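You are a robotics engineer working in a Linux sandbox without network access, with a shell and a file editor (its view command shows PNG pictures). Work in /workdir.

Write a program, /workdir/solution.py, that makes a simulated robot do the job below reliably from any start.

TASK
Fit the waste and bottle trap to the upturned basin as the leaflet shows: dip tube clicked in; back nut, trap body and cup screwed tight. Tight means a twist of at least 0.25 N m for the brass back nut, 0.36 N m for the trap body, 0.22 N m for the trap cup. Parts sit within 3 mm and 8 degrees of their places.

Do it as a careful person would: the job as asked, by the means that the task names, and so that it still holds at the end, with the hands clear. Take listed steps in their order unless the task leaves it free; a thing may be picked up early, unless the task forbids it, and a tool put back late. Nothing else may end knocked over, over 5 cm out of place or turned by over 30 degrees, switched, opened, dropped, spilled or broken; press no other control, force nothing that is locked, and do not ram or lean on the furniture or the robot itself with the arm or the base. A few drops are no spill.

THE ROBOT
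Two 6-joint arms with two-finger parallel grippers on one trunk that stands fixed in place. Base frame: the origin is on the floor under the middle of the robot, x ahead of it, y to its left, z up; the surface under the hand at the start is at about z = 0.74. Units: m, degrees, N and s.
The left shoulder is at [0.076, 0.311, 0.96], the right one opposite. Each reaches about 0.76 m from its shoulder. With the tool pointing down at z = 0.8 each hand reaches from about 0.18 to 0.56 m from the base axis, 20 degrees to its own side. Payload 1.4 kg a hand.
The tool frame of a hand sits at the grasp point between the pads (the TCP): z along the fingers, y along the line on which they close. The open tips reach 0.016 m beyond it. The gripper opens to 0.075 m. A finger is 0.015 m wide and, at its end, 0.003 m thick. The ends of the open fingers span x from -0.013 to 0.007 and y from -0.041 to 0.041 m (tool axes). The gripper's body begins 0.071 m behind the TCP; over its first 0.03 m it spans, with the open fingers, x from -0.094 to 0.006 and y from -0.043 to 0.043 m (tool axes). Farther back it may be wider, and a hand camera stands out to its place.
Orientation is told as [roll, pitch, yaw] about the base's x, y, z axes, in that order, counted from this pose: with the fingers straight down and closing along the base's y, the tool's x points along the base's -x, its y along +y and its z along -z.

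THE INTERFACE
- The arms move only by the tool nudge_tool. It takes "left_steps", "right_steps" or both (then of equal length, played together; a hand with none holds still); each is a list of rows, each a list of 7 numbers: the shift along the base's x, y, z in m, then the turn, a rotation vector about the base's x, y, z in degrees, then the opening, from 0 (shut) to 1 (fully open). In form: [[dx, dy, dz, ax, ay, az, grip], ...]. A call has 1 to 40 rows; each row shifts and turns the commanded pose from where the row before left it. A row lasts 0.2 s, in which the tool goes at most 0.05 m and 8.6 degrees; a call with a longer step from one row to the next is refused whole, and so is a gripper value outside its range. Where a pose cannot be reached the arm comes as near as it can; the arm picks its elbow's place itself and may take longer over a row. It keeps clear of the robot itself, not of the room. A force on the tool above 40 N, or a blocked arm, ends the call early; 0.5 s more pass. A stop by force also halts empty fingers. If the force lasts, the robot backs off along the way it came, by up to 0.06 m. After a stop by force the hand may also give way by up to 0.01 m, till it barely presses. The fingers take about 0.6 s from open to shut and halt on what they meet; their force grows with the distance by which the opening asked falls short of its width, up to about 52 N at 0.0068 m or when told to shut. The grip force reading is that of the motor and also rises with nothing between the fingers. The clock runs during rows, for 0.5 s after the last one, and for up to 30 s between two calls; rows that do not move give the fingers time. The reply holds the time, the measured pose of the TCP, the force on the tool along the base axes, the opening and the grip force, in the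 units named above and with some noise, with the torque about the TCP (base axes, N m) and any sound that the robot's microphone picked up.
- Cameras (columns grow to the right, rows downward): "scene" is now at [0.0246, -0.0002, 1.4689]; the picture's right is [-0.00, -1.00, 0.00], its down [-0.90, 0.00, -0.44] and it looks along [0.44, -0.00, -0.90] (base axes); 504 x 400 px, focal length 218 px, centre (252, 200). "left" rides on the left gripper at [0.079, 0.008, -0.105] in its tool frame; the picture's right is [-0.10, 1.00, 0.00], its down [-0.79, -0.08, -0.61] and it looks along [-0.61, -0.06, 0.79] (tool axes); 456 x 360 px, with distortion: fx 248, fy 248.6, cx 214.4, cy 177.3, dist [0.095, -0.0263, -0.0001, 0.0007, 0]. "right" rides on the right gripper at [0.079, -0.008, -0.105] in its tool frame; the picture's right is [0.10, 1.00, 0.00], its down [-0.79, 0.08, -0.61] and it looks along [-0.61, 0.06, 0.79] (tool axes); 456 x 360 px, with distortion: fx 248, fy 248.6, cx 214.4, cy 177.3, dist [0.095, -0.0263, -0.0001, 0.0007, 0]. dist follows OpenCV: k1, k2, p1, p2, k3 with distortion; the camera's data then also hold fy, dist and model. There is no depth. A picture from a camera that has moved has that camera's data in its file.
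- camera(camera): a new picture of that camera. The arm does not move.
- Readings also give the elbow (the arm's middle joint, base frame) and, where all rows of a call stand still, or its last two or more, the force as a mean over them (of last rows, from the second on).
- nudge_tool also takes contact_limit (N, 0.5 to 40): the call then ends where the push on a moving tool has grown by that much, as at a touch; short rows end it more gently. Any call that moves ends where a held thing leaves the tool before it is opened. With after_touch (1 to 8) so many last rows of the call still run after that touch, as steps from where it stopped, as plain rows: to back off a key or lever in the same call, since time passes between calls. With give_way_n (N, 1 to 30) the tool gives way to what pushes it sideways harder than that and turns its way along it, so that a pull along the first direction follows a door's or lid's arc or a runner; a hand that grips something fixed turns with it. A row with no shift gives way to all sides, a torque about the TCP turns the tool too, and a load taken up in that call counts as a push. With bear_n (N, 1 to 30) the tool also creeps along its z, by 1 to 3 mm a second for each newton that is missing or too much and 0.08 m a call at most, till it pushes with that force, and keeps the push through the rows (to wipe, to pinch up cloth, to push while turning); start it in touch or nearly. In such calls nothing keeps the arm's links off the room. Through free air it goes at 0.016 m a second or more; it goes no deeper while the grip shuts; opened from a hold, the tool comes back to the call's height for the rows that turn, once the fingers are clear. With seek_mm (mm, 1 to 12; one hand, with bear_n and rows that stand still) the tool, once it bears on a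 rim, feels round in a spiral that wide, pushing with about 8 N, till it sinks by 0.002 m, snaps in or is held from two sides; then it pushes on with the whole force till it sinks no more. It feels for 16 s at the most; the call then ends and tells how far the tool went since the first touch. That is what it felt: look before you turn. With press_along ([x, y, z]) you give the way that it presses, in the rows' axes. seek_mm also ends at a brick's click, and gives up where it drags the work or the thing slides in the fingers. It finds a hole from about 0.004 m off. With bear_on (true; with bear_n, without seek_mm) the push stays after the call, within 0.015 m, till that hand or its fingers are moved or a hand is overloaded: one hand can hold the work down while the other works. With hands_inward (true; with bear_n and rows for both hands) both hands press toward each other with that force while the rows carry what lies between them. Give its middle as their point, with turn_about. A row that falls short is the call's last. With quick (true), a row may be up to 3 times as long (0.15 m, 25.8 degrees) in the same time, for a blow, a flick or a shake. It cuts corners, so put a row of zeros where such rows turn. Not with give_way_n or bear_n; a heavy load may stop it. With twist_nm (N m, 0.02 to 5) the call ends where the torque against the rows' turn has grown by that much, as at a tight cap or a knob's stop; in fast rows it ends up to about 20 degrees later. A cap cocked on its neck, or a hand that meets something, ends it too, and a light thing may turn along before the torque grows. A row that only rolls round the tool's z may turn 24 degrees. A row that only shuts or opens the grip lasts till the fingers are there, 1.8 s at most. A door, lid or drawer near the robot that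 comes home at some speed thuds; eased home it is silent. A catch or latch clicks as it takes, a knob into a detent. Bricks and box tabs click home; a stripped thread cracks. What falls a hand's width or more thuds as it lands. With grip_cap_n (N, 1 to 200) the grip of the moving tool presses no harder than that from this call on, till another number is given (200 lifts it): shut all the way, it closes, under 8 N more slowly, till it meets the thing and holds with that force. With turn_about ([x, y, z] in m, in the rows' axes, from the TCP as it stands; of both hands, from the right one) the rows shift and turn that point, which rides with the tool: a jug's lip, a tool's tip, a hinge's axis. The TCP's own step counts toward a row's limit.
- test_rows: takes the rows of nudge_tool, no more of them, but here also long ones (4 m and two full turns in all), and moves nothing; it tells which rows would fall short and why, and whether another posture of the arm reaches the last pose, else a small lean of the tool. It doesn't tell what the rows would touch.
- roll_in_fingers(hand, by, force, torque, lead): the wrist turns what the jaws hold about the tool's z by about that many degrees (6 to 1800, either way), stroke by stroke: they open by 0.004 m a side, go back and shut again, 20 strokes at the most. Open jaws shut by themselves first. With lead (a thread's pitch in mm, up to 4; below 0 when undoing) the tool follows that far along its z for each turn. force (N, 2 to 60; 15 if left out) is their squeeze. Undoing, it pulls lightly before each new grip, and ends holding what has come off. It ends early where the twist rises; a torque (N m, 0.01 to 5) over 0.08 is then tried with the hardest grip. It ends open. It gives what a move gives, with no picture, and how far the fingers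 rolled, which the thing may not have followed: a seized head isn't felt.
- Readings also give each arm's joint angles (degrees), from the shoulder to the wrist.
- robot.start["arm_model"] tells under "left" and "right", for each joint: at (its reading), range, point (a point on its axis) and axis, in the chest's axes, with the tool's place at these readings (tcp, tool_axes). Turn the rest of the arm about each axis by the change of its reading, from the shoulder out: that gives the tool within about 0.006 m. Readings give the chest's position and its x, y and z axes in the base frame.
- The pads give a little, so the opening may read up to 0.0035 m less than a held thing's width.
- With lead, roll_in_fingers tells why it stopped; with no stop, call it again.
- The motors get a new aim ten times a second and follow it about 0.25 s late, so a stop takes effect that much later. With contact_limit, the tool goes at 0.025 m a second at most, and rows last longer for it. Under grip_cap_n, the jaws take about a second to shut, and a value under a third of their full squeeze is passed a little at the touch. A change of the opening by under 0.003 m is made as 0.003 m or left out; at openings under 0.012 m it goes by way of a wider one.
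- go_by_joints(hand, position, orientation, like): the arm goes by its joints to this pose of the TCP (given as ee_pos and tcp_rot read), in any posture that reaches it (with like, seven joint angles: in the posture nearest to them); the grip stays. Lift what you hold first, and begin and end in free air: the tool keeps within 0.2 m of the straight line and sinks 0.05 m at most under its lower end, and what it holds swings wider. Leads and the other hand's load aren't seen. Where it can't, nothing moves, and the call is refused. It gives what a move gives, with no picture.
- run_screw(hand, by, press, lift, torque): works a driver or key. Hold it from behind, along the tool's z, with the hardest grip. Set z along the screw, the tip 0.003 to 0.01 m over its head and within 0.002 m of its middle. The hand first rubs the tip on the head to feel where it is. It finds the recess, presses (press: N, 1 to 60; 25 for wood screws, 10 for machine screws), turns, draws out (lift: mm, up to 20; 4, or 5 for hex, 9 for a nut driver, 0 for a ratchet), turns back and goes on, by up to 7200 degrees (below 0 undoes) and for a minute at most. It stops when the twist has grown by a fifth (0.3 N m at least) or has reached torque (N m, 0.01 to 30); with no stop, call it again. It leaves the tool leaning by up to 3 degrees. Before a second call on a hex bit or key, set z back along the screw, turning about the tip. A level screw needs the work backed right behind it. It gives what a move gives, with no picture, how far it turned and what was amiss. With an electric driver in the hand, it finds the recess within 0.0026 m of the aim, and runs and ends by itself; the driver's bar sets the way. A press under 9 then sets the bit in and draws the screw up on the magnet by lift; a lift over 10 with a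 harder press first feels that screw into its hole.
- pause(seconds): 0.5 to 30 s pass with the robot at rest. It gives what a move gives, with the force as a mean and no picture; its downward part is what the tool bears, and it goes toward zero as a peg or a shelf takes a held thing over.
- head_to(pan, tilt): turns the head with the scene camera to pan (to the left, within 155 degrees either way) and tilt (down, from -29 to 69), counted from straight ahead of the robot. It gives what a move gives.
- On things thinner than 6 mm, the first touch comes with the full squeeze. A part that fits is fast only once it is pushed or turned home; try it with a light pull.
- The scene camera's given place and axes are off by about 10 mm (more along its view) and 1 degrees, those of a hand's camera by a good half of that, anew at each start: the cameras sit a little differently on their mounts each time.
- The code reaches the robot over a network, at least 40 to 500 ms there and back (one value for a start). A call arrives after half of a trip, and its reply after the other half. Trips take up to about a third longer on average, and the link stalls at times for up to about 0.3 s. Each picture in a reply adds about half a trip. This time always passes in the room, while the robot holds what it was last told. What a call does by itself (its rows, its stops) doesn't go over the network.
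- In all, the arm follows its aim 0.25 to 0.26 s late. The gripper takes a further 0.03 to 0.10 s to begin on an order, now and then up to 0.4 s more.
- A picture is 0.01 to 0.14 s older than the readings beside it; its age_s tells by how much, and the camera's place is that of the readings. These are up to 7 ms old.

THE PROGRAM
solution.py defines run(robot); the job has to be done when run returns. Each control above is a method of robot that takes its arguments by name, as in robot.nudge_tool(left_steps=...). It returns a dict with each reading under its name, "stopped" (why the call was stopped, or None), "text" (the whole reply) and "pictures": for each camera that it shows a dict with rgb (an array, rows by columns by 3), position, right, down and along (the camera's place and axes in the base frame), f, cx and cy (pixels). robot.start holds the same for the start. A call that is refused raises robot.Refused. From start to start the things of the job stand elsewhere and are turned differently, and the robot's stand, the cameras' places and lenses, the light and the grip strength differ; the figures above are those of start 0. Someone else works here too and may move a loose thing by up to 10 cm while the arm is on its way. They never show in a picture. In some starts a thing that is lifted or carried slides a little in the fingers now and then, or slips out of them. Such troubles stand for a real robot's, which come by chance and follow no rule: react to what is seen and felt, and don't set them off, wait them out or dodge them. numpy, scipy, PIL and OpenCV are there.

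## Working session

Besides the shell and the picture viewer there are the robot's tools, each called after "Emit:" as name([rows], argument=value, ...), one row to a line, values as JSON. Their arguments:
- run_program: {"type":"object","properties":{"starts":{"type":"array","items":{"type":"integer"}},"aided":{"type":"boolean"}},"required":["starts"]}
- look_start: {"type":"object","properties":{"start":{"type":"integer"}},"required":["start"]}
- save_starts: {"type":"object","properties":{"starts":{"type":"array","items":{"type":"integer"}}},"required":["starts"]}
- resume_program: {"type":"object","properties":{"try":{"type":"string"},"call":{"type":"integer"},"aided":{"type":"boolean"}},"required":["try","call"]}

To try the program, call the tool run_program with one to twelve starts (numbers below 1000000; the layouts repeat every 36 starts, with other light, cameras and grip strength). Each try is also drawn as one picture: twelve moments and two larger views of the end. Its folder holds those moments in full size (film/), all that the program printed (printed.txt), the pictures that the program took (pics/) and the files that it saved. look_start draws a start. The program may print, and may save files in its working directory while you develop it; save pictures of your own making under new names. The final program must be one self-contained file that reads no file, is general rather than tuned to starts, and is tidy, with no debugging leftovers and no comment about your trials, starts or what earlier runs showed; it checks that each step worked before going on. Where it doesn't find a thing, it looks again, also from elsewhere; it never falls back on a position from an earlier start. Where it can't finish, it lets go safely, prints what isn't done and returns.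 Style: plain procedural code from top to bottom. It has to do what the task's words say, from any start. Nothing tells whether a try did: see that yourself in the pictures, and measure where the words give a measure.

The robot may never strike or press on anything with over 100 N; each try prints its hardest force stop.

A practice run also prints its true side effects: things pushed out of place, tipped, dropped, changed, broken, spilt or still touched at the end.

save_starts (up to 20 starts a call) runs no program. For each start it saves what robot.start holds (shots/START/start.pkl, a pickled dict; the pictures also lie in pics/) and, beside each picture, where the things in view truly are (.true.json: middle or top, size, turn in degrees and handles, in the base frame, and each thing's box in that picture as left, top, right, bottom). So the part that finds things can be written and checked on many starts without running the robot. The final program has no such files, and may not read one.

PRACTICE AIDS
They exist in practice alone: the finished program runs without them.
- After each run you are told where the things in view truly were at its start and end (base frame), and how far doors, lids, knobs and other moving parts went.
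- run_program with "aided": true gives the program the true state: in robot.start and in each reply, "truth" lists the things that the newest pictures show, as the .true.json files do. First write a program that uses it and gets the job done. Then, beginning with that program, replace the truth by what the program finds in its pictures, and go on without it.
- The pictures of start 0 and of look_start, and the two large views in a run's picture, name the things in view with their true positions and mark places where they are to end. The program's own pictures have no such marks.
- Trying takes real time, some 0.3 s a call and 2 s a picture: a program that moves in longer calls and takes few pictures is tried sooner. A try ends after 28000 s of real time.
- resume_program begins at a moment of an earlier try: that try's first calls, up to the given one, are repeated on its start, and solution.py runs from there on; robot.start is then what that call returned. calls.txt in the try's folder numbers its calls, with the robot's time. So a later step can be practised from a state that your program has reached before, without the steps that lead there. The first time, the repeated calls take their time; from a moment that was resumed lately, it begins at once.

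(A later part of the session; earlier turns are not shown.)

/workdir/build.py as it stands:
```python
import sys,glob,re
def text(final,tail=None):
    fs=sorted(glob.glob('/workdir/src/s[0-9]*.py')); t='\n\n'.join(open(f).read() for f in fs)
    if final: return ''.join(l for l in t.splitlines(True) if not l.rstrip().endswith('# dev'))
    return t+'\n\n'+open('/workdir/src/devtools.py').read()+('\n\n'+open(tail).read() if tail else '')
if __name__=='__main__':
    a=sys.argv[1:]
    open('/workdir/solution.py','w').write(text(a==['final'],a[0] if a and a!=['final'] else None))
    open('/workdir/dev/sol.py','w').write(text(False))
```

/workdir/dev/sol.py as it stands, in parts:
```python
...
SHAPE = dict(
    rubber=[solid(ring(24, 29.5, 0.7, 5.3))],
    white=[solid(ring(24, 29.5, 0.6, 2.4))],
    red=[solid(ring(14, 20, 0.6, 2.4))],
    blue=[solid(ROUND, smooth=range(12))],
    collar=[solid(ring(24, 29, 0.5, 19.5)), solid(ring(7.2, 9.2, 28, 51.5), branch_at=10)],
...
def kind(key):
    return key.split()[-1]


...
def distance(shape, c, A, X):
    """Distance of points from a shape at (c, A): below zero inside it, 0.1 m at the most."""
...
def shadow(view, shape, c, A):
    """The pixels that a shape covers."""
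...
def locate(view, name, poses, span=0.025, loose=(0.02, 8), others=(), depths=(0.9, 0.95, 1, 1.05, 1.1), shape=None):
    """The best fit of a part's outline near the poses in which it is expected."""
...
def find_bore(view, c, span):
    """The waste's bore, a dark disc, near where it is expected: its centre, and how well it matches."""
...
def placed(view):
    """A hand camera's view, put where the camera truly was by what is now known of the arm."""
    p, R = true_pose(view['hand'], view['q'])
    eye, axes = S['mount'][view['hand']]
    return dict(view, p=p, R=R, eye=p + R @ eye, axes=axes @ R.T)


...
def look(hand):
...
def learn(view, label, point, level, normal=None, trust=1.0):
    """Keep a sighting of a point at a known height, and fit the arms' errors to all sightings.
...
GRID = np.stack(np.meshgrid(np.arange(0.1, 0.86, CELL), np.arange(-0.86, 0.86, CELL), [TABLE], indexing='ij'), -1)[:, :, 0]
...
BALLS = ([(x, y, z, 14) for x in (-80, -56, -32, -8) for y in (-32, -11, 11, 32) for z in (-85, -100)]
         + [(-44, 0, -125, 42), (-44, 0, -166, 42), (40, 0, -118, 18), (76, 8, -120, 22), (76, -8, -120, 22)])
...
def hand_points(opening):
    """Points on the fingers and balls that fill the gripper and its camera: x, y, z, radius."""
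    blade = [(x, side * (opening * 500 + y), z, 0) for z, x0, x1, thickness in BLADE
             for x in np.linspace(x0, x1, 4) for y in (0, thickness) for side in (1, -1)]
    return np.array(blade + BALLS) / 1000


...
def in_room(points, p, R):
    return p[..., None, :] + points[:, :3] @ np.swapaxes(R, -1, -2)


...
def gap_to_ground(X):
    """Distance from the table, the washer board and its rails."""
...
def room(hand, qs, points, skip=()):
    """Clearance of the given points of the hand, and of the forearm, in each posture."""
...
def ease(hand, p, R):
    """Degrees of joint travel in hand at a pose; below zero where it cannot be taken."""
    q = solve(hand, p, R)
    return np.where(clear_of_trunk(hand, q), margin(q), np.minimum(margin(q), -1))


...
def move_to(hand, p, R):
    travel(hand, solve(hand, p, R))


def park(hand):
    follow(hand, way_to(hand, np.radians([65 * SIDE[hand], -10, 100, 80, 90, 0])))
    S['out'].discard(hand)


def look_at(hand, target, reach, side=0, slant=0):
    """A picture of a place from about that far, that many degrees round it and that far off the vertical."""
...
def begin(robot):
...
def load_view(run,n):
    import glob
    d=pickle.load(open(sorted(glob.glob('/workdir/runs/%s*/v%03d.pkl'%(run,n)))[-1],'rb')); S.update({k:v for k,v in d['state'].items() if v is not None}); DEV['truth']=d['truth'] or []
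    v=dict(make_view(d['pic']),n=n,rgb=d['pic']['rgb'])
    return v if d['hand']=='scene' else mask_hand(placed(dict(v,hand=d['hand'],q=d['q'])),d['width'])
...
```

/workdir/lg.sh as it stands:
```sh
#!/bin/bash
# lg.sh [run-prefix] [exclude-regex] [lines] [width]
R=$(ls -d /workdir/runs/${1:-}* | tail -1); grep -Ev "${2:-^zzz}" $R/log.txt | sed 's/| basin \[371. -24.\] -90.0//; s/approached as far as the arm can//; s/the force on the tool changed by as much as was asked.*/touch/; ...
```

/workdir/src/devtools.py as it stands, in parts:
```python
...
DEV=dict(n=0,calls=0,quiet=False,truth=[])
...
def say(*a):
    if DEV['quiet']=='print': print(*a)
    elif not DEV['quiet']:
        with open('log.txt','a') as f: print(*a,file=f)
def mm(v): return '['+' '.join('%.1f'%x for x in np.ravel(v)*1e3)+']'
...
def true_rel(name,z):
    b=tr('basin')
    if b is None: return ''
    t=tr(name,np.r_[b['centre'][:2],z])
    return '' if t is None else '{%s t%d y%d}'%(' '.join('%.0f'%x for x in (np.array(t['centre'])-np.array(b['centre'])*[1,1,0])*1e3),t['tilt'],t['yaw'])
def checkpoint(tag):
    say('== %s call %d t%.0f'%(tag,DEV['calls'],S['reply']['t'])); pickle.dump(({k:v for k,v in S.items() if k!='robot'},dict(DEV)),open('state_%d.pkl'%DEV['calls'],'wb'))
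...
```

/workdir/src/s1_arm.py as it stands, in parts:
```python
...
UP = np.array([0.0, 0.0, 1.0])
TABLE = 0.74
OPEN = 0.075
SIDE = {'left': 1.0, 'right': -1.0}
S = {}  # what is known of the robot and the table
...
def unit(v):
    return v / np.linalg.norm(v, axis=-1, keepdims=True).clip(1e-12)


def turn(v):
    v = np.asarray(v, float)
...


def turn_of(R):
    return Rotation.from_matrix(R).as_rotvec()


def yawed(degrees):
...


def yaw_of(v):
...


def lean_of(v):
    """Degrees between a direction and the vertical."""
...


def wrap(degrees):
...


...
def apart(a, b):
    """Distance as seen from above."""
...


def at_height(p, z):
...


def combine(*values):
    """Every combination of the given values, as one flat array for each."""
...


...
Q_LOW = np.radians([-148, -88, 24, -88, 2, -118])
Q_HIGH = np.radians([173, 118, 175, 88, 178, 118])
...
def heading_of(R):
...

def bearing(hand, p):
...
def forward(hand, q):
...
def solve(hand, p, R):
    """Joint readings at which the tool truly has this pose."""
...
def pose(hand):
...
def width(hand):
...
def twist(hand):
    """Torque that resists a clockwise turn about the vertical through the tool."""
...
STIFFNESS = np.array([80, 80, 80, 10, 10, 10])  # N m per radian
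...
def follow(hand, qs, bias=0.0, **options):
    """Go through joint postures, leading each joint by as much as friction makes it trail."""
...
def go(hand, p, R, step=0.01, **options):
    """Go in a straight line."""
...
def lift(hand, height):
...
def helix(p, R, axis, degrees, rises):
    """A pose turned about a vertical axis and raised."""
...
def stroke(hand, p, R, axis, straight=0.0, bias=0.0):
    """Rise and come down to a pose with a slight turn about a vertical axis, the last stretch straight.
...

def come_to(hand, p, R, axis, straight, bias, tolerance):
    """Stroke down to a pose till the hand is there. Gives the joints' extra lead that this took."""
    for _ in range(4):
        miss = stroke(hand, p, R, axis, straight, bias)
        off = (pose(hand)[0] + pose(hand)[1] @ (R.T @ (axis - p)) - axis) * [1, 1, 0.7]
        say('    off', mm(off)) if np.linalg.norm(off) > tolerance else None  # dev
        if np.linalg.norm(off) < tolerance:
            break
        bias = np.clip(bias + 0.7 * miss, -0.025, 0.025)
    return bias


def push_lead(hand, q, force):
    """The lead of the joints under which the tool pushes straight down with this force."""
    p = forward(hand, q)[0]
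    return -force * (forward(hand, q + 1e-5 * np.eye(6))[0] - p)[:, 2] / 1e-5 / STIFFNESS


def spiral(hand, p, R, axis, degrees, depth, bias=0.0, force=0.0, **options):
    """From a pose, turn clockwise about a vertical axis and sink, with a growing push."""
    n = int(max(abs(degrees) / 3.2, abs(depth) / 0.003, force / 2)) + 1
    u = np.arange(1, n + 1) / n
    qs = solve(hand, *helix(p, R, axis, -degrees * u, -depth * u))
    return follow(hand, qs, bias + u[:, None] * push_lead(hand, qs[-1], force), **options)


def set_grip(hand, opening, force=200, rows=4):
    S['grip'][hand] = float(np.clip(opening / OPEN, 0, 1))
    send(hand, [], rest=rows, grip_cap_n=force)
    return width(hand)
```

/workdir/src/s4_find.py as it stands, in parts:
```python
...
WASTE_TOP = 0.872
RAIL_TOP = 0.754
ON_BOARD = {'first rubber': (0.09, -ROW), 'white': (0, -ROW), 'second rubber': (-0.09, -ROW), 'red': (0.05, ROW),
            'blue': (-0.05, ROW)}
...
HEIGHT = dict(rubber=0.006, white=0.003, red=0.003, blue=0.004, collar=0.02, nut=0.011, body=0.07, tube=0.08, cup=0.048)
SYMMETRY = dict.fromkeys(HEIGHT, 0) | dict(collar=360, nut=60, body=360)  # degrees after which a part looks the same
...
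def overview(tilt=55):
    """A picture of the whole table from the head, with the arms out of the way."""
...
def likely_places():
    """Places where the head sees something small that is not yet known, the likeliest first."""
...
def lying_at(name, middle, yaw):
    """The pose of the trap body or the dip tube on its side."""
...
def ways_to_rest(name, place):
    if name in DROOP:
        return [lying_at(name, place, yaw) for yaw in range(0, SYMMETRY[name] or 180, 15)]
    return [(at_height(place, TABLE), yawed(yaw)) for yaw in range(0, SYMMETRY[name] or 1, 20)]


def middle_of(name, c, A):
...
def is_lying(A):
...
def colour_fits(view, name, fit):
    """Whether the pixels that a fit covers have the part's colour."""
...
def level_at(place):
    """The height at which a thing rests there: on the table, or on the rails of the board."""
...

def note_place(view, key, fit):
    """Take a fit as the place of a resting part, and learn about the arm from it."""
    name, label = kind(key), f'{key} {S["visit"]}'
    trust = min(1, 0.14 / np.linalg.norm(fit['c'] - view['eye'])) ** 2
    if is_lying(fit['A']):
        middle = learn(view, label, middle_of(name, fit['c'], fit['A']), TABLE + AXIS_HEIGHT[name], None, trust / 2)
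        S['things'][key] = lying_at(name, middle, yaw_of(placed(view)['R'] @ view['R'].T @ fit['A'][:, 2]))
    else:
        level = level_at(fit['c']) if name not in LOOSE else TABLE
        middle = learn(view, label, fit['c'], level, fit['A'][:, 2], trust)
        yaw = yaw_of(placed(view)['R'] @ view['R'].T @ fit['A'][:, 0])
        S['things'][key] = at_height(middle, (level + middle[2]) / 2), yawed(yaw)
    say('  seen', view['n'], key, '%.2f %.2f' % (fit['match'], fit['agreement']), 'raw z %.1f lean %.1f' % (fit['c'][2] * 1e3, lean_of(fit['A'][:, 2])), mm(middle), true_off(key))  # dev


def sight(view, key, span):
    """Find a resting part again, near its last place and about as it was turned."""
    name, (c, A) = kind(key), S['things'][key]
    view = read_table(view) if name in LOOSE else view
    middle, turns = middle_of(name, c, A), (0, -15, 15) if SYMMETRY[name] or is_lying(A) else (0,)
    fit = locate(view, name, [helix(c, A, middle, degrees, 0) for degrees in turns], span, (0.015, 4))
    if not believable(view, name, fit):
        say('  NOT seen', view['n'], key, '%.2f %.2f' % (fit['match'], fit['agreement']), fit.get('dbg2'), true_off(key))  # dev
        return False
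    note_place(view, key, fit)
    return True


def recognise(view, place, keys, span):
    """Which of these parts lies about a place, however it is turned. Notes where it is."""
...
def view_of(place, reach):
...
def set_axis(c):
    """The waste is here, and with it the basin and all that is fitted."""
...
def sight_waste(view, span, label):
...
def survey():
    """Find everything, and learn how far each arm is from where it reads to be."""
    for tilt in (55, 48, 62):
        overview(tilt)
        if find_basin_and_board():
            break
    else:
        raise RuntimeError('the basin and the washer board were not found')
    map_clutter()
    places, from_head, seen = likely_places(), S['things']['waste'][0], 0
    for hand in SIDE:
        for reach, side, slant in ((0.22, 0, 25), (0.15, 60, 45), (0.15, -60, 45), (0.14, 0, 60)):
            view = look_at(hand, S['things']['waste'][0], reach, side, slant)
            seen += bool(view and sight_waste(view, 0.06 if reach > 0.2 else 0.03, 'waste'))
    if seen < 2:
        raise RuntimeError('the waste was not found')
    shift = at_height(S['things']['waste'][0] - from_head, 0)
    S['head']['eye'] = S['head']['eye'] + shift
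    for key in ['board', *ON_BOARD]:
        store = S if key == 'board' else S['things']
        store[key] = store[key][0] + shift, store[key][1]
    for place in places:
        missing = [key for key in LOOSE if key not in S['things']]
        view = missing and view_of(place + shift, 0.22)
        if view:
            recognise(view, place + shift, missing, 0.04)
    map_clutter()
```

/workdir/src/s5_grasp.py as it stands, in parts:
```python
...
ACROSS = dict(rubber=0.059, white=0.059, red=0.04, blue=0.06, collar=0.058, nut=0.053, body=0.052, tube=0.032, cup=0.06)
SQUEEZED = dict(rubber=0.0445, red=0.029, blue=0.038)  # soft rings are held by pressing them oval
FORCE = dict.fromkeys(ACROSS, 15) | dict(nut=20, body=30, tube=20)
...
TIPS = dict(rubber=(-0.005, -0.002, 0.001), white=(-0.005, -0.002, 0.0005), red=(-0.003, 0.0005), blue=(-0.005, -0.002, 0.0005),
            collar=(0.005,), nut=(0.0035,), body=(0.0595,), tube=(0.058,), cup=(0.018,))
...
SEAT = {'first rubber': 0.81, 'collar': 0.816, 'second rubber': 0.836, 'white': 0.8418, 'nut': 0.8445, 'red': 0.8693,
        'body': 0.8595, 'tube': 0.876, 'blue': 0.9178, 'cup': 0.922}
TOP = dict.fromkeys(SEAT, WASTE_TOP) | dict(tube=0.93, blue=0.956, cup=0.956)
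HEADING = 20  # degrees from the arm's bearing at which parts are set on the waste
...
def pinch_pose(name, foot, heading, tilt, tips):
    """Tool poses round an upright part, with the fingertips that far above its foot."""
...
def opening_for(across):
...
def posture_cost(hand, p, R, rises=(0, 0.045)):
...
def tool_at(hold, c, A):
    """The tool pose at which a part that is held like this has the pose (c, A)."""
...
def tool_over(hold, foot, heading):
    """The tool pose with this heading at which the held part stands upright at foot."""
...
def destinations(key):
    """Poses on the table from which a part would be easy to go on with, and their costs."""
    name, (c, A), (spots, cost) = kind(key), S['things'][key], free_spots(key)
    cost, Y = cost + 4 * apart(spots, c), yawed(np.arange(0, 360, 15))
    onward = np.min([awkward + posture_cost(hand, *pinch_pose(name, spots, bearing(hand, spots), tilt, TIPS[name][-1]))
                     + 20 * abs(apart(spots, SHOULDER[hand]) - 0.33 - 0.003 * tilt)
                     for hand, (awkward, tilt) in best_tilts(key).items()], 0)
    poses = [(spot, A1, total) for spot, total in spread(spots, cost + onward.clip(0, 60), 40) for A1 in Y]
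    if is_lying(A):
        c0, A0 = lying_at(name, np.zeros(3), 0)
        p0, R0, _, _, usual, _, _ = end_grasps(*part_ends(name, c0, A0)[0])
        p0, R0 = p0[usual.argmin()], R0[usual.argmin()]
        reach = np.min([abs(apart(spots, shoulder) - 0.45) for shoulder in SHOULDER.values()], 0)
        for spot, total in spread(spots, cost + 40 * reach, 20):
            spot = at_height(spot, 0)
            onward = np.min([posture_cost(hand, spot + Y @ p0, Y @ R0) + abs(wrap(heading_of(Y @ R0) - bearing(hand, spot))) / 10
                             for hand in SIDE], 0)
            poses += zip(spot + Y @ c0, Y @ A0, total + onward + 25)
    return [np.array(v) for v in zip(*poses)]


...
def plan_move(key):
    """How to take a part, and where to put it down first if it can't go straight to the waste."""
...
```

```bash
cd /workdir; python3 - <<'E'
s=open('src/s1_arm.py').read()
old=s[s.index("def come_to"):s.index("def set_grip")]
new='''def come_to(hand, p, R, axis, straight, bias, tolerance):
    """Stroke down to a pose till the hand is there, ready to go on along that axis."""
    for _ in range(4):
        miss = stroke(hand, p, R, axis, straight, bias)
        off = (pose(hand)[0] + pose(hand)[1] @ (R.T @ (axis - p)) - axis) * [1, 1, 0.7]
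        say('    off', mm(off)) if np.linalg.norm(off) > tolerance and DEV.get('offs') else None  # dev
        if np.linalg.norm(off) < tolerance:
            break
        bias = np.clip(bias + 0.7 * miss, -0.025, 0.025)
    say('    OFF', mm(off)) if np.linalg.norm(off) > tolerance else None  # dev
    S['line'] = dict(p=p, R=R, axis=axis, bias=bias)


def spiral(hand, degrees, depth, force=0.0, **options):
    """Go on clockwise about the axis and down it, leading the joints for a push straight down."""
    line, n = S['line'], int(max(abs(degrees) / 3.2, abs(depth) / 0.003, force / 3)) + 1
    u = np.arange(1, n + 1) / n
    p, R = helix(line['p'], line['R'], line['axis'], -degrees * u, -depth * u)
    qs = solve(hand, p, R).clip(Q_LOW + 0.02, Q_HIGH - 0.02)
    rise = (forward(hand, qs[:, None] + 1e-5 * np.eye(6))[0] - forward(hand, qs)[0][:, None])[..., 2] / 1e-5
    push = line.get('force', 0) + u * (force - line.get('force', 0))
    done = follow(hand, qs, line['bias'] - push[:, None] * rise / STIFFNESS, **options)
    line.update(zip('pR', (p[-1], R[-1]) if done else pose(hand)), force=force * done)
    return done


def held_up_by(hand):
    """How far the hand is above where it was told to be."""
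    return pose(hand)[0][2] - S['line']['p'][2]


'''
s=s.replace(old,new)
open('src/s1_arm.py','w').write(s)
s=open('src/s4_find.py').read()
s=s.replace("""    note_place(view, key, fit)
    return True
""","""    note_place(view, key, fit)
    shift = at_height(S['things'][key][0] - c, 0)
    if key in ON_BOARD and level_at(c) == RAIL_TOP and np.linalg.norm(shift) < 0.03:
        shift_board(shift, key)
    return True
""")
s=s.replace("""def sight(view, key, span):""","""def shift_board(shift, but=None):
    for key in ON_BOARD:
        if key != but and key in S['things'] and key not in S['fitted'] and level_at(S['things'][key][0]) == RAIL_TOP:
            S['things'][key] = S['things'][key][0] + shift, S['things'][key][1]
    S['board'] = S['board'][0] + shift, S['board'][1]


def sight(view, key, span):""")
s=s.replace("""    for key in ['board', *ON_BOARD]:
        store = S if key == 'board' else S['things']
        store[key] = store[key][0] + shift, store[key][1]
""","""    shift_board(shift)
""")
s=s.replace("return [(at_height(place, TABLE), yawed(yaw))","return [(at_height(place, level_at(place)), yawed(yaw))")
open('src/s4_find.py','w').write(s)
s=open('src/s5_grasp.py').read()
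s=s.replace("poses = [(spot, A1, total) for spot, total","drop = UP * max(0, 0.001 - TIPS[name][0])\n    poses = [(spot + drop, A1, total) for spot, total")
open('src/s5_grasp.py','w').write(s)
E
cat > src/s6_handle.py <<'E'
# ---------------------------------------------------------------- taking and putting down

def held_shape(hand):
    name = kind(S['held'][hand][0])
    flat = min(1, (width(hand) + 0.0005) / ACROSS[name]) if name in SQUEEZED else 1
    return [dict(s, oval=np.array([1 + 0.35 * (1 - flat), flat, 1])) for s in SHAPE[name]]


def held_pose(hand):
    (p, R), (_, c, A) = pose(hand), S['held'][hand]
    return p + R @ c, R @ A


def stack(but=None):
    """The shapes of the waste and of what is fitted on it."""
    return [(SHAPE[kind(key)], *S['things'][key]) for key in ['waste', *S['fitted']] if key != but]


def check_held(hand, view=None):
    """See how the part sits in the fingers. Gives by how many degrees it has tipped in them."""
    key, c, A = S['held'][hand]
    name, view = kind(key), view or look(hand)
    p, R = view['p'], view['R']
    own = dict(view, eye=(view['eye'] - p) @ R, axes=view['axes'] @ R)
    others = [(shape, (c1 - p) @ R, R.T @ A1) for shape, c1, A1 in stack() if apart(c1, p) < 0.05]
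    pad = np.array([0, 0, 0.01])
    for tips, span in (((0,), 0.006), ((0, -12, 12, -25, 25, -40, 40), 0.018)):
        poses = [(pad + Y @ (c - pad), Y @ A) for Y in turn(np.radians(tips)[:, None] * [0, 1, 0])]
        fit = locate(own, name, poses, span, ([0.004, 0.0008, 0.004], [1.5, 5, 3]), others, (0.97, 1, 1.03), held_shape(hand))
        if fit['match'] > 0.5:
            break
    seen = fit['match'] > 0.3 and colour_fits(own, name, fit)
    tipped = np.degrees(np.arccos(min(1, fit['A'][:, 2] @ A[:, 2])))
    say('  held', view['n'], '%.2f' % fit['match'], mm(fit['c'] - c), 'tip %.1f w %.1f' % (tipped, width(hand) * 1e3), '' if seen else fit.get('dbg2', 'unseen'))  # dev
    if not seen if name in SQUEEZED else width(hand) < S['across'] - 0.008:
        S['things'][key] = at_height(held_pose(hand)[0], TABLE), np.eye(3)
        del S['held'][hand]
        raise RuntimeError(f'the {key} slipped out of the fingers')
    if seen:
        S['held'][hand] = key, fit['c'], fit['A']
    return tipped * seen


def close_on(hand, key, across):
    """Shut the fingers on a part, and note how it is held."""
    name, (p, R) = kind(key), pose(hand)
    if abs(set_grip(hand, SQUEEZED.get(name, 0), FORCE[name], 6) - SQUEEZED.get(name, across)) > 0.0045:
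        say('  bad width', width(hand))  # dev
        set_grip(hand, opening_for(across))
        return False
    c, A = S['things'].pop(key)
    if name in SQUEEZED:
        A = A @ yawed(yaw_of(A.T @ R[:, 1]) - 90)
    S['held'][hand], S['across'] = (key, (c - p) @ R, R.T @ A), across
    return True


def let_go(hand, rise):
    key = S['held'][hand][0]
    S['things'][key] = held_pose(hand)
    del S['held'][hand]
    set_grip(hand, opening_for(S['across']))
    if rise:
        lift(hand, rise)


def reach_over(key):
    """Plan a move and bring the hand over the part, till the part is seen where the plan took it to be."""
    for _ in range(5):
        if key not in S['things']:
            find_again(key)
        grasp, place = plan_move(key)
        hand, (c, A) = grasp['hand'], grasp['part']
        S['things'][key], S['visit'] = (c, A), S['visit'] + 1
        S['grip'][hand] = opening_for(grasp['across']) / OPEN
        p, R = tool_at(grasp['hold'], c, A)
        move_to(hand, p + UP * 0.045, R)
        if not sight(look(hand), key, 0.03):
            find_again(key)
        elif apart(S['things'][key][0], c) < 0.012 and np.linalg.norm(turn_of(S['things'][key][1] @ A.T)) < 0.2:
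            return grasp, place
    raise RuntimeError(f'the {key} does not stay where it is seen')


def pick(key, grasp):
    hand, name = grasp['hand'], kind(key)
    straight = 0.025 if is_lying(S['things'][key][1]) else HEIGHT[name] - TIPS[name][0]
    p, R = tool_at(grasp['hold'], *S['things'][key])
    bias = stroke(hand, p + UP * 0.015, R, p, max(0, straight - 0.015))
    if not sight(look(hand), key, 0.01):
        lift(hand, 0.04)
        raise RuntimeError(f'the {key} is no longer under the hand')
    p, R = tool_at(grasp['hold'], *S['things'][key])
    touch = gap_to_ground(in_room(hand_points(grasp['across'])[:-len(BALLS)], p, R)).min() < 0.0015
    come_to(hand, p + UP * 0.003 * touch, R, p, straight, bias, 0.0014)
    if touch:
        spiral(hand, 0, 0.0045)
    if not close_on(hand, key, grasp['across']):
        lift(hand, 0.05)
        raise RuntimeError(f'the fingers missed the {key}')
    _, c, A = S['held'][hand]
    S['held'][hand] = key, c + [0, grasp['hold'][0][1] - c[1], 0], A
    go(hand, p + UP * 0.05, R, step=0.007)
    if name == 'red':
        set_grip(hand, 0.025, FORCE[name])
    check_held(hand)


def put_down(hand, c, A):
    key = S['held'][hand][0]
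    p, R = tool_at(S['held'][hand][1:], c, A)
    move_to(hand, p + UP * 0.045, R)
    check_held(hand)
    p, R = tool_at(S['held'][hand][1:], c, A)
    come_to(hand, p + UP * 0.004, R, c, 0, stroke(hand, p + UP * 0.016, R, c), 0.0025)
    spiral(hand, 0, 0.0055)
    let_go(hand, 0.05)
    c, A = S['things'][key]
    name, lying = kind(key), is_lying(A)
    S['things'][key] = lying_at(name, middle_of(name, c, A), yaw_of(A[:, 2])) if lying else (at_height(c, TABLE), yawed(yaw_of(A[:, 0])))


def take(key):
    """Get a part into a hand that can fit it, standing it up or passing it over on the way. Gives that hand."""
    for _ in range(5):
        grasp, place = reach_over(key)
        pick(key, grasp)
        if not place:
            return grasp['hand']
        put_down(grasp['hand'], *place)
    raise RuntimeError(f'no good grasp of the {key} was found')


def find_again(key):
    """Look for a part round its last place, then wherever the head sees something, then all over the table."""
    say(' find again', key)  # dev
    S['visit'] += 1
    last = S['things'].pop(key, (np.array([0.45, 0, TABLE]),))[0]
    view = view_of(last, 0.28)
    if view and recognise(view, last, [key], 0.12):
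        return
    overview()
    places = likely_places()[:4]
    grid = GRID[15:150:35, 60:-60:40].reshape(-1, 3)
    for place in places + sorted(grid, key=lambda place: apart(place, last)):
        view = view_of(place, 0.28)
        if view and recognise(view, place, [key], 0.1):
            return
    raise RuntimeError(f'the {key} was not found')
E
cat > src/s7_fit.py <<'E'
# ---------------------------------------------------------------- fitting

SHOULDER_TOP = 0.856  # where the waste's wide thread begins
THREAD_START = dict(nut=0.8545, body=0.8685, cup=0.93)
PITCH = 0.0024
TIGHT = dict(nut=0.25, body=0.36, cup=0.22)
TWIST_AIM = dict(nut=0.5, body=0.6, cup=0.42)


def on_axis(z):
    """The point of the waste's axis at this height, allowing for how high the waste was last seen to be."""
    c = S['things']['waste'][0]
    return at_height(c, z + (c[2] - WASTE_TOP) / 2)


def sight_stack(view, span):
    """Find the waste's axis again: by its bore, or by the trap body once that is on."""
    label = f'waste {S["visit"]}'
    if 'body' not in S['fitted']:
        return sight_waste(view, span, label)
    fit = locate(view, 'body', [S['things']['body']], span, (0.015, [2, 2, 5]), stack('body'))
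    say('  stack', view['n'], '%.2f' % fit['match'], mm(fit['c'] - S['things']['body'][0]), 'lean %.1f' % lean_of(fit['A'][:, 2]))  # dev
    if fit['match'] < 0.35 or fit['seen'] < 40:
        return False
    top = learn(view, label, fit['c'] + fit['A'][:, 2] * 0.06, SEAT['body'] + 0.06, fit['A'][:, 2])
    set_axis(top + UP * (WASTE_TOP - SEAT['body'] - 0.06))
    return True


def find_stack_again(hand):
    say(' find stack again')  # dev
    for reach, side in ((0.26, 0), (0.26, 50), (0.3, -50)):
        S['visit'] += 1
        view = look_at(hand, S['things']['waste'][0], reach, side, 30)
        if view and sight_stack(without_load(view), 0.12):
            return
    raise RuntimeError('the waste was not found again')


def without_load(view):
    if view['hand'] not in S['held']:
        return view
    _, c, A = S['held'][view['hand']]
    covered = shadow(view, held_shape(view['hand']), view['p'] + view['R'] @ c, view['R'] @ A)
    return dict(view, free=view['free'] * (1 - cv2.dilate(covered, np.ones((5, 5)))))


def viewpoint(hand, heading):
    """A pose close over the stack from which the camera sees its top past the held part."""
    key, c, A = S['held'][hand]
    back, rise = combine(np.arange(0, 0.071, 0.01), np.arange(0.018, 0.07, 0.01))
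    p, R = tool_over((c, A), on_axis(TOP[key] + rise) - back[:, None] * yawed(heading)[:, 0], heading)
    R, spokes = np.tile(R, (len(p), 1, 1)), yawed(np.arange(0, 360, 30))[..., 0]
    rims = [(0.029, 0.93), (0.029, 0.9)] if 'body' in S['fitted'] else [(0.017, WASTE_TOP)]
    target = (np.vstack([on_axis(z) + r * spokes for r, z in rims]) - p[:, None]) @ R[0]
    eye, axes = S['mount'][hand]
    sight_lines = eye + (target - eye)[..., None, :] * np.linspace(0.3, 0.98, 50)[:, None]
    hidden = distance(held_shape(hand), c, A, sight_lines).min(-1) < 0.002
    v = (target - eye) @ axes.T
    hidden |= v[..., 1] / v[..., 2] < -0.6
    slant = lean_of(unit(target.mean(1) - eye) @ R[0].T)
    best = (20 * hidden.mean(1) + 30 * (back + rise) + 0.15 * (slant - 52).clip(0) + posture_cost(hand, p, R, (0,))).argmin()
    return p[best], R[best]


def aim(hand):
    """Hold the part over the stack and see both in one picture. Gives the heading at which to set it on."""
    S['visit'] += 1
    for _ in range(5):
        before = S['things']['waste'][0]
        heading = bearing(hand, before) + HEADING
        move_to(hand, *viewpoint(hand, heading))
        view = look(hand)
        tipped = check_held(hand, view)
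        if not sight_stack(without_load(view), 0.025):
            find_stack_again(hand)
        elif apart(before, S['things']['waste'][0]) < 0.008 and tipped < 8:
            return heading
    raise RuntimeError('the waste does not stay where it is seen')


def line_up(hand, heading, height, straight=0.0, inward=0.0):
    """Bring the held part's foot to the axis at this height."""
    foot = on_axis(height) - inward * yawed(heading)[:, 0]
    p, R = tool_over(S['held'][hand][1:], foot, heading)
    come_to(hand, p, R, foot, straight, stroke(hand, p + UP * 0.009, R, foot, max(0, straight - 0.009)), 0.0008)
    spy(hand, 'lined')  # dev


def lower(hand, depth, degrees=10):
    """Carry the held part down the axis; where it does not go, take it back up."""
    spiral(hand, degrees, depth)
    say('    lowered, held up %.1f w %.1f' % (held_up_by(hand) * 1e3, width(hand) * 1e3))  # dev
    if held_up_by(hand) > 0.0035:
        raise RuntimeError(f'the {S["held"][hand][0]} does not go down')


def round_out(hand, depth):
    """Lower a ring that is pressed oval till what it goes over has made it round."""
    lower(hand, depth, 5)
    if width(hand) < 0.054:
        raise RuntimeError(f'the {S["held"][hand][0]} did not go over')


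def slide_on(hand, key):
    """Washers and the collar are carried all the way down: dropped, they would jam."""
    name = kind(key)
    line_up(hand, aim(hand), WASTE_TOP + 0.003)
    (round_out if name in SQUEEZED else lower)(hand, 0.012)
    lower(hand, WASTE_TOP - 0.009 - SHOULDER_TOP + 0.007)
    if check_held(hand) > 10:
        raise RuntimeError(f'the {key} caught on the waste')
    lowest = in_room(hand_points(width(hand))[:-len(BALLS)], *pose(hand))[:, 2].min()
    spiral(hand, 10, max(0, min(lowest, held_pose(hand)[0][2]) - on_axis(SEAT[key] + 0.001)[2]))
    spy(hand, 'down')  # dev
    let_go(hand, 0.07)


def lay_red(hand):
    """The red washer is laid on the waste's top, then pushed to the middle with the fingers."""
    heading = aim(hand)
    _, c, A = S['held'][hand]
    tilt = np.degrees(np.arctan2(-A[0, 2], -A[2, 2]))
    line_up(hand, heading, WASTE_TOP + 0.007)
    lowest = in_room(hand_points(width(hand))[:-len(BALLS)], *pose(hand))[:, 2].min()
    spiral(hand, 0, min(lowest, held_pose(hand)[0][2]) - on_axis(WASTE_TOP + 0.0005)[2])
    let_go(hand, 0.01)
    centre_red(hand, tilt)


def centre_red(hand, tilt):
    S['grip'][hand], foot = 0.062 / OPEN, on_axis(SEAT['red'])
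    spy(hand, 'red', 'red')  # dev
    for side in (1, -1):
        headings = bearing(hand, foot) + side * np.arange(45, 0, -5)
        p, R = pinch_pose('red', foot, headings, tilt, -0.005)
        best = (posture_cost(hand, p, R, (0, 0.03)).clip(0, 99) + np.arange(len(p)) / 2).argmin()
        go(hand, p[best] + UP * 0.03, R[best])
        come_to(hand, p[best], R[best], foot, 0.008, stroke(hand, p[best] + UP * 0.012, R[best], foot), 0.0015)
        set_grip(hand, 0, 6, 8)
        set_grip(hand, 0.062)
        lift(hand, 0.03)


def click_tube(hand):
    line_up(hand, aim(hand), SEAT['tube'] + 0.013, 0.042)
    lower(hand, 0.01)
    set_grip(hand, 0, 35)
    for force in (14, 20, 26, 32):
        spiral(hand, 0, 0.001, force)
        say('    push', force, S['reply'][hand + '_contact_force'], '%.1f' % (held_up_by(hand) * 1e3), mm(held_pose(hand)[0] - on_axis(SEAT['tube'])))  # dev
        if 'snap' in S['heard'] or 'click' in S['heard']:
            spiral(hand, 0, -0.002)
            return let_go(hand, 0.05)
    spiral(hand, 0, -0.002)
    raise RuntimeError('the tube did not click in')


def seat_blue(hand):
    """The blue ring goes over the tube, which makes it round, and then over the body's upper thread."""
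    heading = aim(hand)
    line_up(hand, heading, TOP['blue'] + 0.003)
    round_out(hand, 0.014)
    set_grip(hand, SQUEEZED['blue'], 45)
    for inward in (0.001, 0.002, 0.0):
        view = look(hand)
        check_held(hand, view)
        sight_stack(without_load(view), 0.006)
        lowest = in_room(hand_points(width(hand))[:-len(BALLS)], *pose(hand))[:, 2].min()
        under = max(0, held_pose(hand)[0][2] - lowest)
        line_up(hand, heading, TOP['tube'] + under + 0.002, 0.0, inward)
        spiral(hand, 12, TOP['tube'] + under + 0.002 - SEAT['blue'] - 0.002)
        spy(hand, 'blue %.1f' % (held_up_by(hand) * 1e3))  # dev
        if held_up_by(hand) < 0.004 and check_held(hand) < 8:
            return let_go(hand, 0.06)
        spiral(hand, -12, -0.02)
    raise RuntimeError('the blue ring does not go over the thread')


def start_thread(hand, key):
    """Set a threaded part on its thread and turn it, pressing, till a light pull does not lift it."""
    heading = aim(hand)
    height = WASTE_TOP + 0.003 if key != 'cup' else THREAD_START[key] + 0.004
    line_up(hand, heading, height, 0.01 * (key == 'cup'))
    spiral(hand, 12, height - THREAD_START[key] + 0.001, 2)
    spy(hand, 'on %.1f' % (held_up_by(hand) * 1e3))  # dev
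    line, turns = S['line'], np.arange(5, 66, 5)
    spiral(hand, turns[:max(1, np.cumprod(ease(hand, *helix(line['p'], line['R'], line['axis'], -turns, 0 * turns)) > 4).sum())][-1], 0.0005, 5)
    down = pose(hand)[0][2]
    spiral(hand, 0, -0.012)
    say('    pulled up %.1f' % ((pose(hand)[0][2] - down) * 1e3))  # dev
    if pose(hand)[0][2] - down > 0.0045:
        raise RuntimeError(f'the {key} did not catch its thread')
    spiral(hand, 0, 0.01)
    let_go(hand, 0.04)
    S['things'][key] = on_axis(THREAD_START[key] - 0.0005), yawed(yaw_of(S['things'][key][1][:, 0]))


def screwing_posture(key, hand_in_use):
    """The hand and tilt that give long strokes round the axis, with the first and the last heading."""
    foot, found = on_axis(SEAT[key]), []
    for hand in SIDE:
        headings = bearing(hand, foot) + np.arange(85, -86, -5)
        for tilt in range(5, 56, 5):
            p, R = pinch_pose(key, foot, headings, tilt, TIPS[key][0])
            good = np.min([ease(hand, p + UP * rise, R) for rise in (0, 0.045)], 0) > 5
            good &= room(hand, solve(hand, p, R), hand_points(OPEN), [key, 'waste', *S['fitted']])[0] > 0.012
            first, last = 17 - np.cumprod(good[17::-1]).sum() + 1, 17 + np.cumprod(good[17:]).sum() - 1
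            span = headings[first] - headings[last]
            if span >= 75:
                cost = (150 - min(span, 150)) / 12 + ((tilt - 15) / 10) ** 2 + 2 * (hand != hand_in_use)
                degrees = (120 if span >= 135 else 60) if key == 'nut' else min(120, span - 20)
                end = (headings[first] + headings[last] - degrees) / 2 + min(5, (span - degrees) / 2 - 2)
                found.append((cost, hand, tilt, end + degrees, end))
    if not found:
        raise RuntimeError(f'no hand can turn the {key}')
    say(' screwing', key, '%.1f %s tilt %d from %d to %d' % min(found))  # dev
    return min(found)[1:]


def sight_screwed(view, key):
    """Follow a part that is on its thread: where its axis is, how far down it is and how it is turned."""
    c, A = S['things'][key]
    poses = [(c, A @ yawed(yaw)) for yaw in ((0, -15, 15) if key == 'body' else (0,))]
    fit = locate(view, key, poses, 0.01, (0.004, [1, 1, 6]), stack(), (0.97, 1, 1.03))
    off = middle_of(key, fit['c'], fit['A']) - middle_of(key, c, A)
    say('    sight', view['n'], '%.2f' % fit['match'], mm(off), 'z %.1f' % (c[2] * 1e3), true_rel(key, c[2])) if DEV.get('offs') or fit['match'] < 0.4 or np.linalg.norm(off) > 0.003 else None  # dev
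    if fit['match'] < 0.3:
        return False
    set_axis(S['things']['waste'][0] + at_height(off, 0))
    S['things'][key] = c + off * [1, 1, 0.5], yawed(yaw_of(fit['A'][:, 0])) if key == 'body' else A
    return True


def regrasp(hand, key, tilt, heading, bias):
    """Come down round a part on the axis and shut the fingers on it."""
    for _ in range(4):
        c = S['things'][key][0]
        p, R = pinch_pose(key, c, heading, tilt, TIPS[key][0] + 0.001)
        come_to(hand, p, R, c, HEIGHT[key] - TIPS[key][0], bias, 0.0018)
        bias = S['line']['bias']
        if not sight_screwed(look(hand), key):
            lift(hand, 0.05)
            find_stack_again(hand)
        elif np.linalg.norm((S['things'][key][0] - c) * [1, 1, 2]) < 0.003:
            S['line'].update(axis=S['things'][key][0], p=p + S['things'][key][0] - c)
            if close_on(hand, key, ACROSS[key]):
                return bias
    raise RuntimeError(f'the fingers keep missing the {key}')


def tighten(hand, key, free):
    """Inch on while the twist rises. free is what it reads on the running thread."""
    set_grip(hand, 0, 45)
    twists = []
    for step in range(12):
        spiral(hand, 2.5, 0)
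        twists.append(twist(hand) - free)
        if twists[-1] > TWIST_AIM[key] or step >= 5 and twists[-1] < 0.15:
            break
    say('    twist', 'free %.2f' % free, *['%.2f' % t for t in twists])  # dev
    return twists[-1] > 1.4 * TIGHT[key]


def screw(key, hand):
    hand, tilt, first, last = screwing_posture(key, hand)
    S['grip'][hand], bias, free, turned = opening_for(ACROSS[key]) / OPEN, None, [], 0
    while turned < 6 * 360:
        c, A = S['things'][key]
        heading = first - ((first + 10 - yaw_of(A[:, 0]) - 30) % 60 - 10) * (key == 'nut')
        p, R = pinch_pose(key, c, heading, tilt, TIPS[key][0])
        if bias is None:
            move_to(hand, p + UP * 0.04, R)
            sight_screwed(look(hand), key)
            p, R = pinch_pose(key, S['things'][key][0], heading, tilt, TIPS[key][0])
            bias = stroke(hand, p + UP * 0.015, R, c)
        else:
            back = np.linspace(0, 1, 16)[1:]
            follow(hand, solve(hand, *helix(*pose(hand), c, back * (heading - heading_of(pose(hand)[1])), (back * 0.08).clip(0, 0.02))), rest=0)
        bias = regrasp(hand, key, tilt, heading, bias)
        c, A = held_pose(hand)
        began = heading_of(pose(hand)[1])
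        through = spiral(hand, heading - last, PITCH * (heading - last) / 360, twist_nm=0.3, rest=2)
        rest = np.median(free) if free else 0.1
        tight = (not through or twist(hand) > rest + 0.15) and tighten(hand, key, rest)
        free += [twist(hand)] * through
        degrees = wrap(began - heading_of(pose(hand)[1]))
        turned += max(degrees, 20)
        let_go(hand, 0)
        S['things'][key] = c - UP * PITCH * degrees / 360, yawed(yaw_of(A[:, 0]) - degrees)
        if tight:
            say('  tight after %d z %.1f' % (turned, c[2] * 1e3), 'free', *['%.2f' % f for f in free])  # dev
            return lift(hand, 0.05)
    lift(hand, 0.05)
    raise RuntimeError(f'the {key} does not come tight')


def seated(key):
    """Look whether a part sits in its place."""
    name, foot = kind(key), on_axis(SEAT[key])
    poses = [(foot, yawed(yaw)) for yaw in range(0, SYMMETRY[name] or 1, 15)]
    for hand, side in zip(sorted(S['out']) * 3, (0, 45, -45)):
        S['visit'] += 1
        view = look_at(hand, foot + UP * HEIGHT[name], 0.15, side, 50)
        if not view:
            continue
        fit = locate(view, name, poses, 0.012, (0.008, 5), stack(), (0.96, 1, 1.04))
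        if key not in ('body', 'cup') and sight_stack(view, 0.015):
            fit['c'] = placed(view)['p'] + placed(view)['R'] @ view['R'].T @ (fit['c'] - view['p'])
        off = fit['c'] - at_height(S['things']['waste'][0], SEAT[key] + S['things']['waste'][0][2] - WASTE_TOP)
        good = fit['match'] > 0.3 and colour_fits(view, name, fit) and abs(off[2]) < 0.004 and lean_of(fit['A'][:, 2]) < 8
        say(' seated', key, view['n'], good, '%.2f' % fit['match'], mm(off), 'lean %.1f' % lean_of(fit['A'][:, 2]), true_rel(name, SEAT[key]), fit.get('dbg2') if not good else '')  # dev
        if good:
            S['things'][key] = on_axis(SEAT[key]), yawed(yaw_of(fit['A'][:, 0]))
            return True
    return False


def fit_part(key):
    hand = take(key)
    if key in THREAD_START:
        start_thread(hand, key)
        screw(key, hand)
    elif key == 'red':
        lay_red(hand)
    elif key == 'tube':
        click_tube(hand)
    elif key == 'blue':
        seat_blue(hand)
    else:
        slide_on(hand, key)
    if not seated(key):
        raise RuntimeError(f'the {key} does not sit in its place')
    S['fitted'].append(key)
E
cat >> src/devtools.py <<'E'
def spy(hand,tag,name=None):
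    if not DEV['truth'] or not DEV.get('spy'): return
    look(hand); name=name or kind(S['held'][hand][0]); z=held_pose(hand)[0][2] if hand in S['held'] else 0.87
    say('    spy',DEV['n'],tag,true_rel(name,z),'foot %.1f'%(z*1e3))
E
cat > dev/t3.py <<'E'
def run(robot):
    DEV.update(spy=True,offs=False); begin(robot); survey()
    for key in SEAT:
        checkpoint(key); fit_part(key)
    for hand in sorted(S['out']): park(hand)
E
python3 build.py dev/t3.py
```

```text
(no output)
```

Emit:
run_program(starts=[35], aided=true)

```text
start 35: the program crashed; ended at 132 s after 45 calls; force stops 0; side effects: trap rubber1 is still touched; picture: runs/048_start35/film.png
truly, at the start (base frame, m): upturned steel basin middle [0.364, -0.079, 0.806], turned -177.0 degrees; thick rubber washer middle [0.33, 0.306, 0.757], turned -86.0 degrees; grey overflow collar middle [0.258, -0.29, 0.75], turned 87.0 degrees; thick rubber washer middle [0.343, 0.127, 0.757], turned -86.0 degrees; white plastic washer middle [0.336, 0.216, 0.755], turned -86.0 degrees; small red washer middle [0.432, 0.173, 0.755], turned -86.0 degrees; blue sealing ring middle [0.424, 0.273, 0.756], turned -86.0 degrees; brass back nut middle [0.276, -0.501, 0.745], turned -49.0 degrees; trap body middle [0.306, -0.385, 0.766], turned 179.0 degrees; grey dip tube middle [0.429, -0.564, 0.756], turned -142.0 degrees; trap cup middle [0.456, -0.352, 0.764], turned -154.0 degrees; washer board middle [0.382, 0.22, 0.747], turned -86.0 degrees
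truly, at the end (base frame, m): upturned steel basin middle [0.364, -0.079, 0.806], turned -177.0 degrees; thick rubber washer middle [0.33, 0.306, 0.757], turned -86.0 degrees; grey overflow collar middle [0.258, -0.29, 0.75], turned 87.0 degrees; thick rubber washer middle [0.386, -0.082, 0.884], turned -103.0 degrees; white plastic washer middle [0.336, 0.216, 0.755], turned -86.0 degrees; small red washer middle [0.432, 0.173, 0.755], turned -86.0 degrees; blue sealing ring middle [0.424, 0.273, 0.756], turned -86.0 degrees; brass back nut middle [0.276, -0.501, 0.745], turned -49.0 degrees; trap body middle [0.306, -0.385, 0.766], turned 179.0 degrees; grey dip tube middle [0.429, -0.564, 0.756], turned -142.0 degrees; trap cup middle [0.456, -0.352, 0.764], turned -154.0 degrees; washer board middle [0.382, 0.22, 0.747], turned -86.0 degrees; trap leaflet middle [0.683, 0.125, 0.873], turned -88.0 degrees; thread tape spool middle [0.35, 0.72, 0.748], turned -90.0 degrees
Traceback (most recent call last):
  File "solution.py", line 1878, in run
    checkpoint(key); fit_part(key)
                     ~~~~~~~~^^^^^
  File "solution.py", line 1802, in fit_part
    slide_on(hand, key)
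    ~~~~~~~~^^^^^^^^^^^
  File "solution.py", line 1579, in slide_on
    line_up(hand, aim(hand), WASTE_TOP + 0.003)
                  ~~~^^^^^^
  File "solution.py", line 1545, in aim
    tipped = check_held(hand, view)
  File "solution.py", line 1358, in check_held
    raise RuntimeError(f'the {key} slipped out of the fingers')
RuntimeError: the first rubber slipped out of the fingers
```

```bash
cd /workdir; ./lg.sh 048 'mount|waste [2-9] ' 60 130
```

```text
basin [376.0 -84.0 872.0] 1.98 board [384.6 212.4 740.0] 94 0.06
  seen 10 cup 0.75 1.00 raw z 731.9 lean 2.4 [471.3 -359.0 737.3] {off 15 -7 -1 y-154/-1}
  seen 11 body 0.70 1.00 raw z 763.1 lean 89.1 [329.9 -392.3 764.8] {off 10 -7 0 y179/89}
  seen 12 nut 0.64 0.95 raw z 744.2 lean 4.6 [287.3 -510.2 742.4] {off 11 -9 2 y-49/19}
  seen 13 tube 0.50 0.90 raw z 755.4 lean 89.5 [440.8 -571.4 755.3] {off 12 -7 0 y-142/130}
  seen 14 collar 0.79 0.79 raw z 730.4 lean 2.2 [266.1 -302.0 733.7] {off 10 -1 -3 y87/81}
== first rubber call 31 t88
 plan first rubber right cost 0/0 tilt 20 hd 16
  seen 15 first rubber 0.32 1.00 raw z 762.3 lean 0.7 [355.0 126.2 754.8] {off 12 -1 0 y-86/71}
 plan first rubber right cost 0/0 tilt 15 hd 16
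  seen 16 first rubber 0.80 1.00 raw z 749.8 lean 2.3 [353.4 127.9 750.9] {off 10 1 -2 y-86/71}
  seen 17 first rubber 0.74 1.00 raw z 748.9 lean 2.1 [354.0 123.8 751.6] {off 11 -3 -1 y-86/71}
  held 18 0.76 [-4.6 -0.2 0.4] tip 1.5 w 43.6 
  held 19 0.33 [-0.8 6.0 3.5] tip 42.4 w 43.6 (np.float32(0.0059776306), np.float32(0.022995472))
45 132.1 s camera
  File "solution.py", line 1358, in check_held
    raise RuntimeError(f'the {key} slipped out of the fingers')
RuntimeError: the first rubber slipped out of the fingers
```

```bash
cd /workdir; wc -l src/*; python3 dev/show.py 048 3 1 0 15 18 19r
```

```text
   50 src/devtools.py
  286 src/s1_arm.py
  405 src/s2_vision.py
  149 src/s3_room.py
  263 src/s4_find.py
  207 src/s5_grasp.py
  149 src/s6_handle.py
  334 src/s7_fit.py
   13 src/s9_run.py
 1856 total
```

View /workdir/dev/z.png

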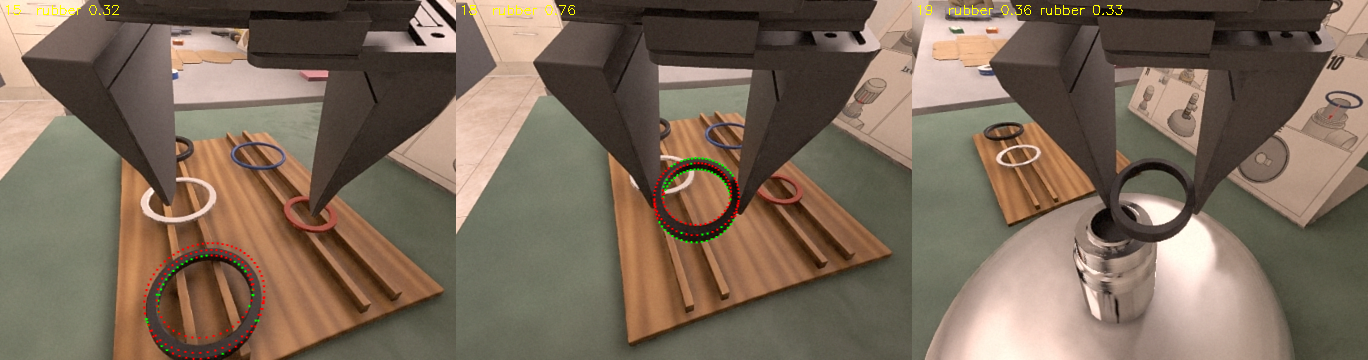

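```bash
cd /workdir; ./lg.sh 048 'seen|mount|held' 10 130; cat > dev/d8.py <<'E'
from sol import *
DEV['quiet']='print'
for n in (9,14,15,16,17,19):
    v=load_view('048',n); print(n,np.degrees(S['errors']['right'][:6]).round(1),mm(S['errors']['right'][6:9]),np.degrees(S['errors']['right'][9:]).round(1),mm(S['things']['waste'][0]))
print(mm(v['p']),mm(v['p']+v['R']@S['held']['right'][1]),mm(find_bore(v,S['things']['waste'][0],0.03)['c']))
E
cd dev; python3 d8.py; cd ..;  python3 dev/show.py 048 1 3 70 19
```

```text
basin [376.0 -84.0 872.0] 1.98 board [384.6 212.4 740.0] 94 0.06
  waste 2 left 0.88 [371.6 -64.2 855.0] [375.4 -68.7 870.8]
  waste 3 left 0.98 [380.9 -66.3 881.3] [380.4 -65.4 872.5]
  waste 4 left 0.71 [369.1 -72.8 869.4] [372.6 -75.8 871.5]
  waste 5 left 0.65 [382.7 -80.4 859.2] [384.6 -81.7 869.2]
  waste 6 right 0.71 [358.0 -82.2 877.4] [371.1 -80.3 872.9]
  waste 7 right 0.98 [375.5 -76.2 870.8] [375.2 -77.8 871.4]
  waste 8 right 1.00 [374.0 -79.1 862.8] [375.6 -79.8 865.9]
  waste 9 right 0.54 [407.5 -60.7 856.2] [409.4 -60.7 865.5]
== first rubber call 31 t88
45 132.1 s camera
  File "solution.py", line 1358, in check_held
    raise RuntimeError(f'the {key} slipped out of the fingers')
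RuntimeError: the first rubber slipped out of the fingers
9 [ 0.1 -1.2  1.5 -3.4  2.1  1.1] [-0.1 0.3 -0.1] [ 0.7  0.1 -0.2] [375.6 -79.8 865.9]
14 [ 0.  -2.9  2.9 -5.2  2.   0.5] [-0.1 0.4 -0.5] [1.3 0.3 0.4] [409.4 -60.7 865.5]
15 [ 0.1 -2.3  2.2 -4.   2.2  0.9] [-0.0 0.3 -0.5] [ 1.3  0.1 -0. ] [409.4 -60.7 865.5]
16 [-0.1 -2.7  2.1 -4.1  2.   1.3] [0.2 0.3 -0.5] [ 2.7  0.1 -0.4] [409.4 -60.7 865.5]
17 [-0.  -2.5  1.9 -3.7  2.1  1.2] [0.2 0.3 -0.6] [ 2.4  0.1 -0.1] [409.4 -60.7 865.5]
19 [ 0.1 -1.8  1.3 -2.8  2.3  1.1] [0.0 0.3 -0.6] [1.6 0.1 0.6] [409.4 -60.7 865.5]
[393.0 -87.6 891.6] [396.0 -83.8 880.6] [437.7 -20.0 764.7]
```

View /workdir/dev/z.png

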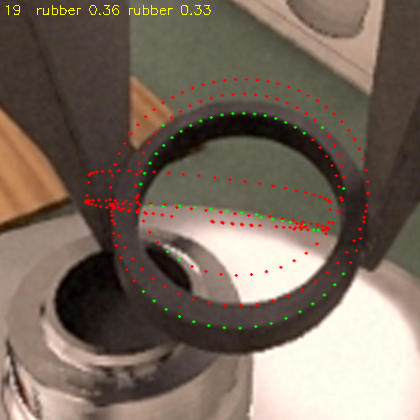

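```bash
cd /workdir; python3 dev/show.py 048 4 2 65 4 5 6 9
```

```text
(no output)
```

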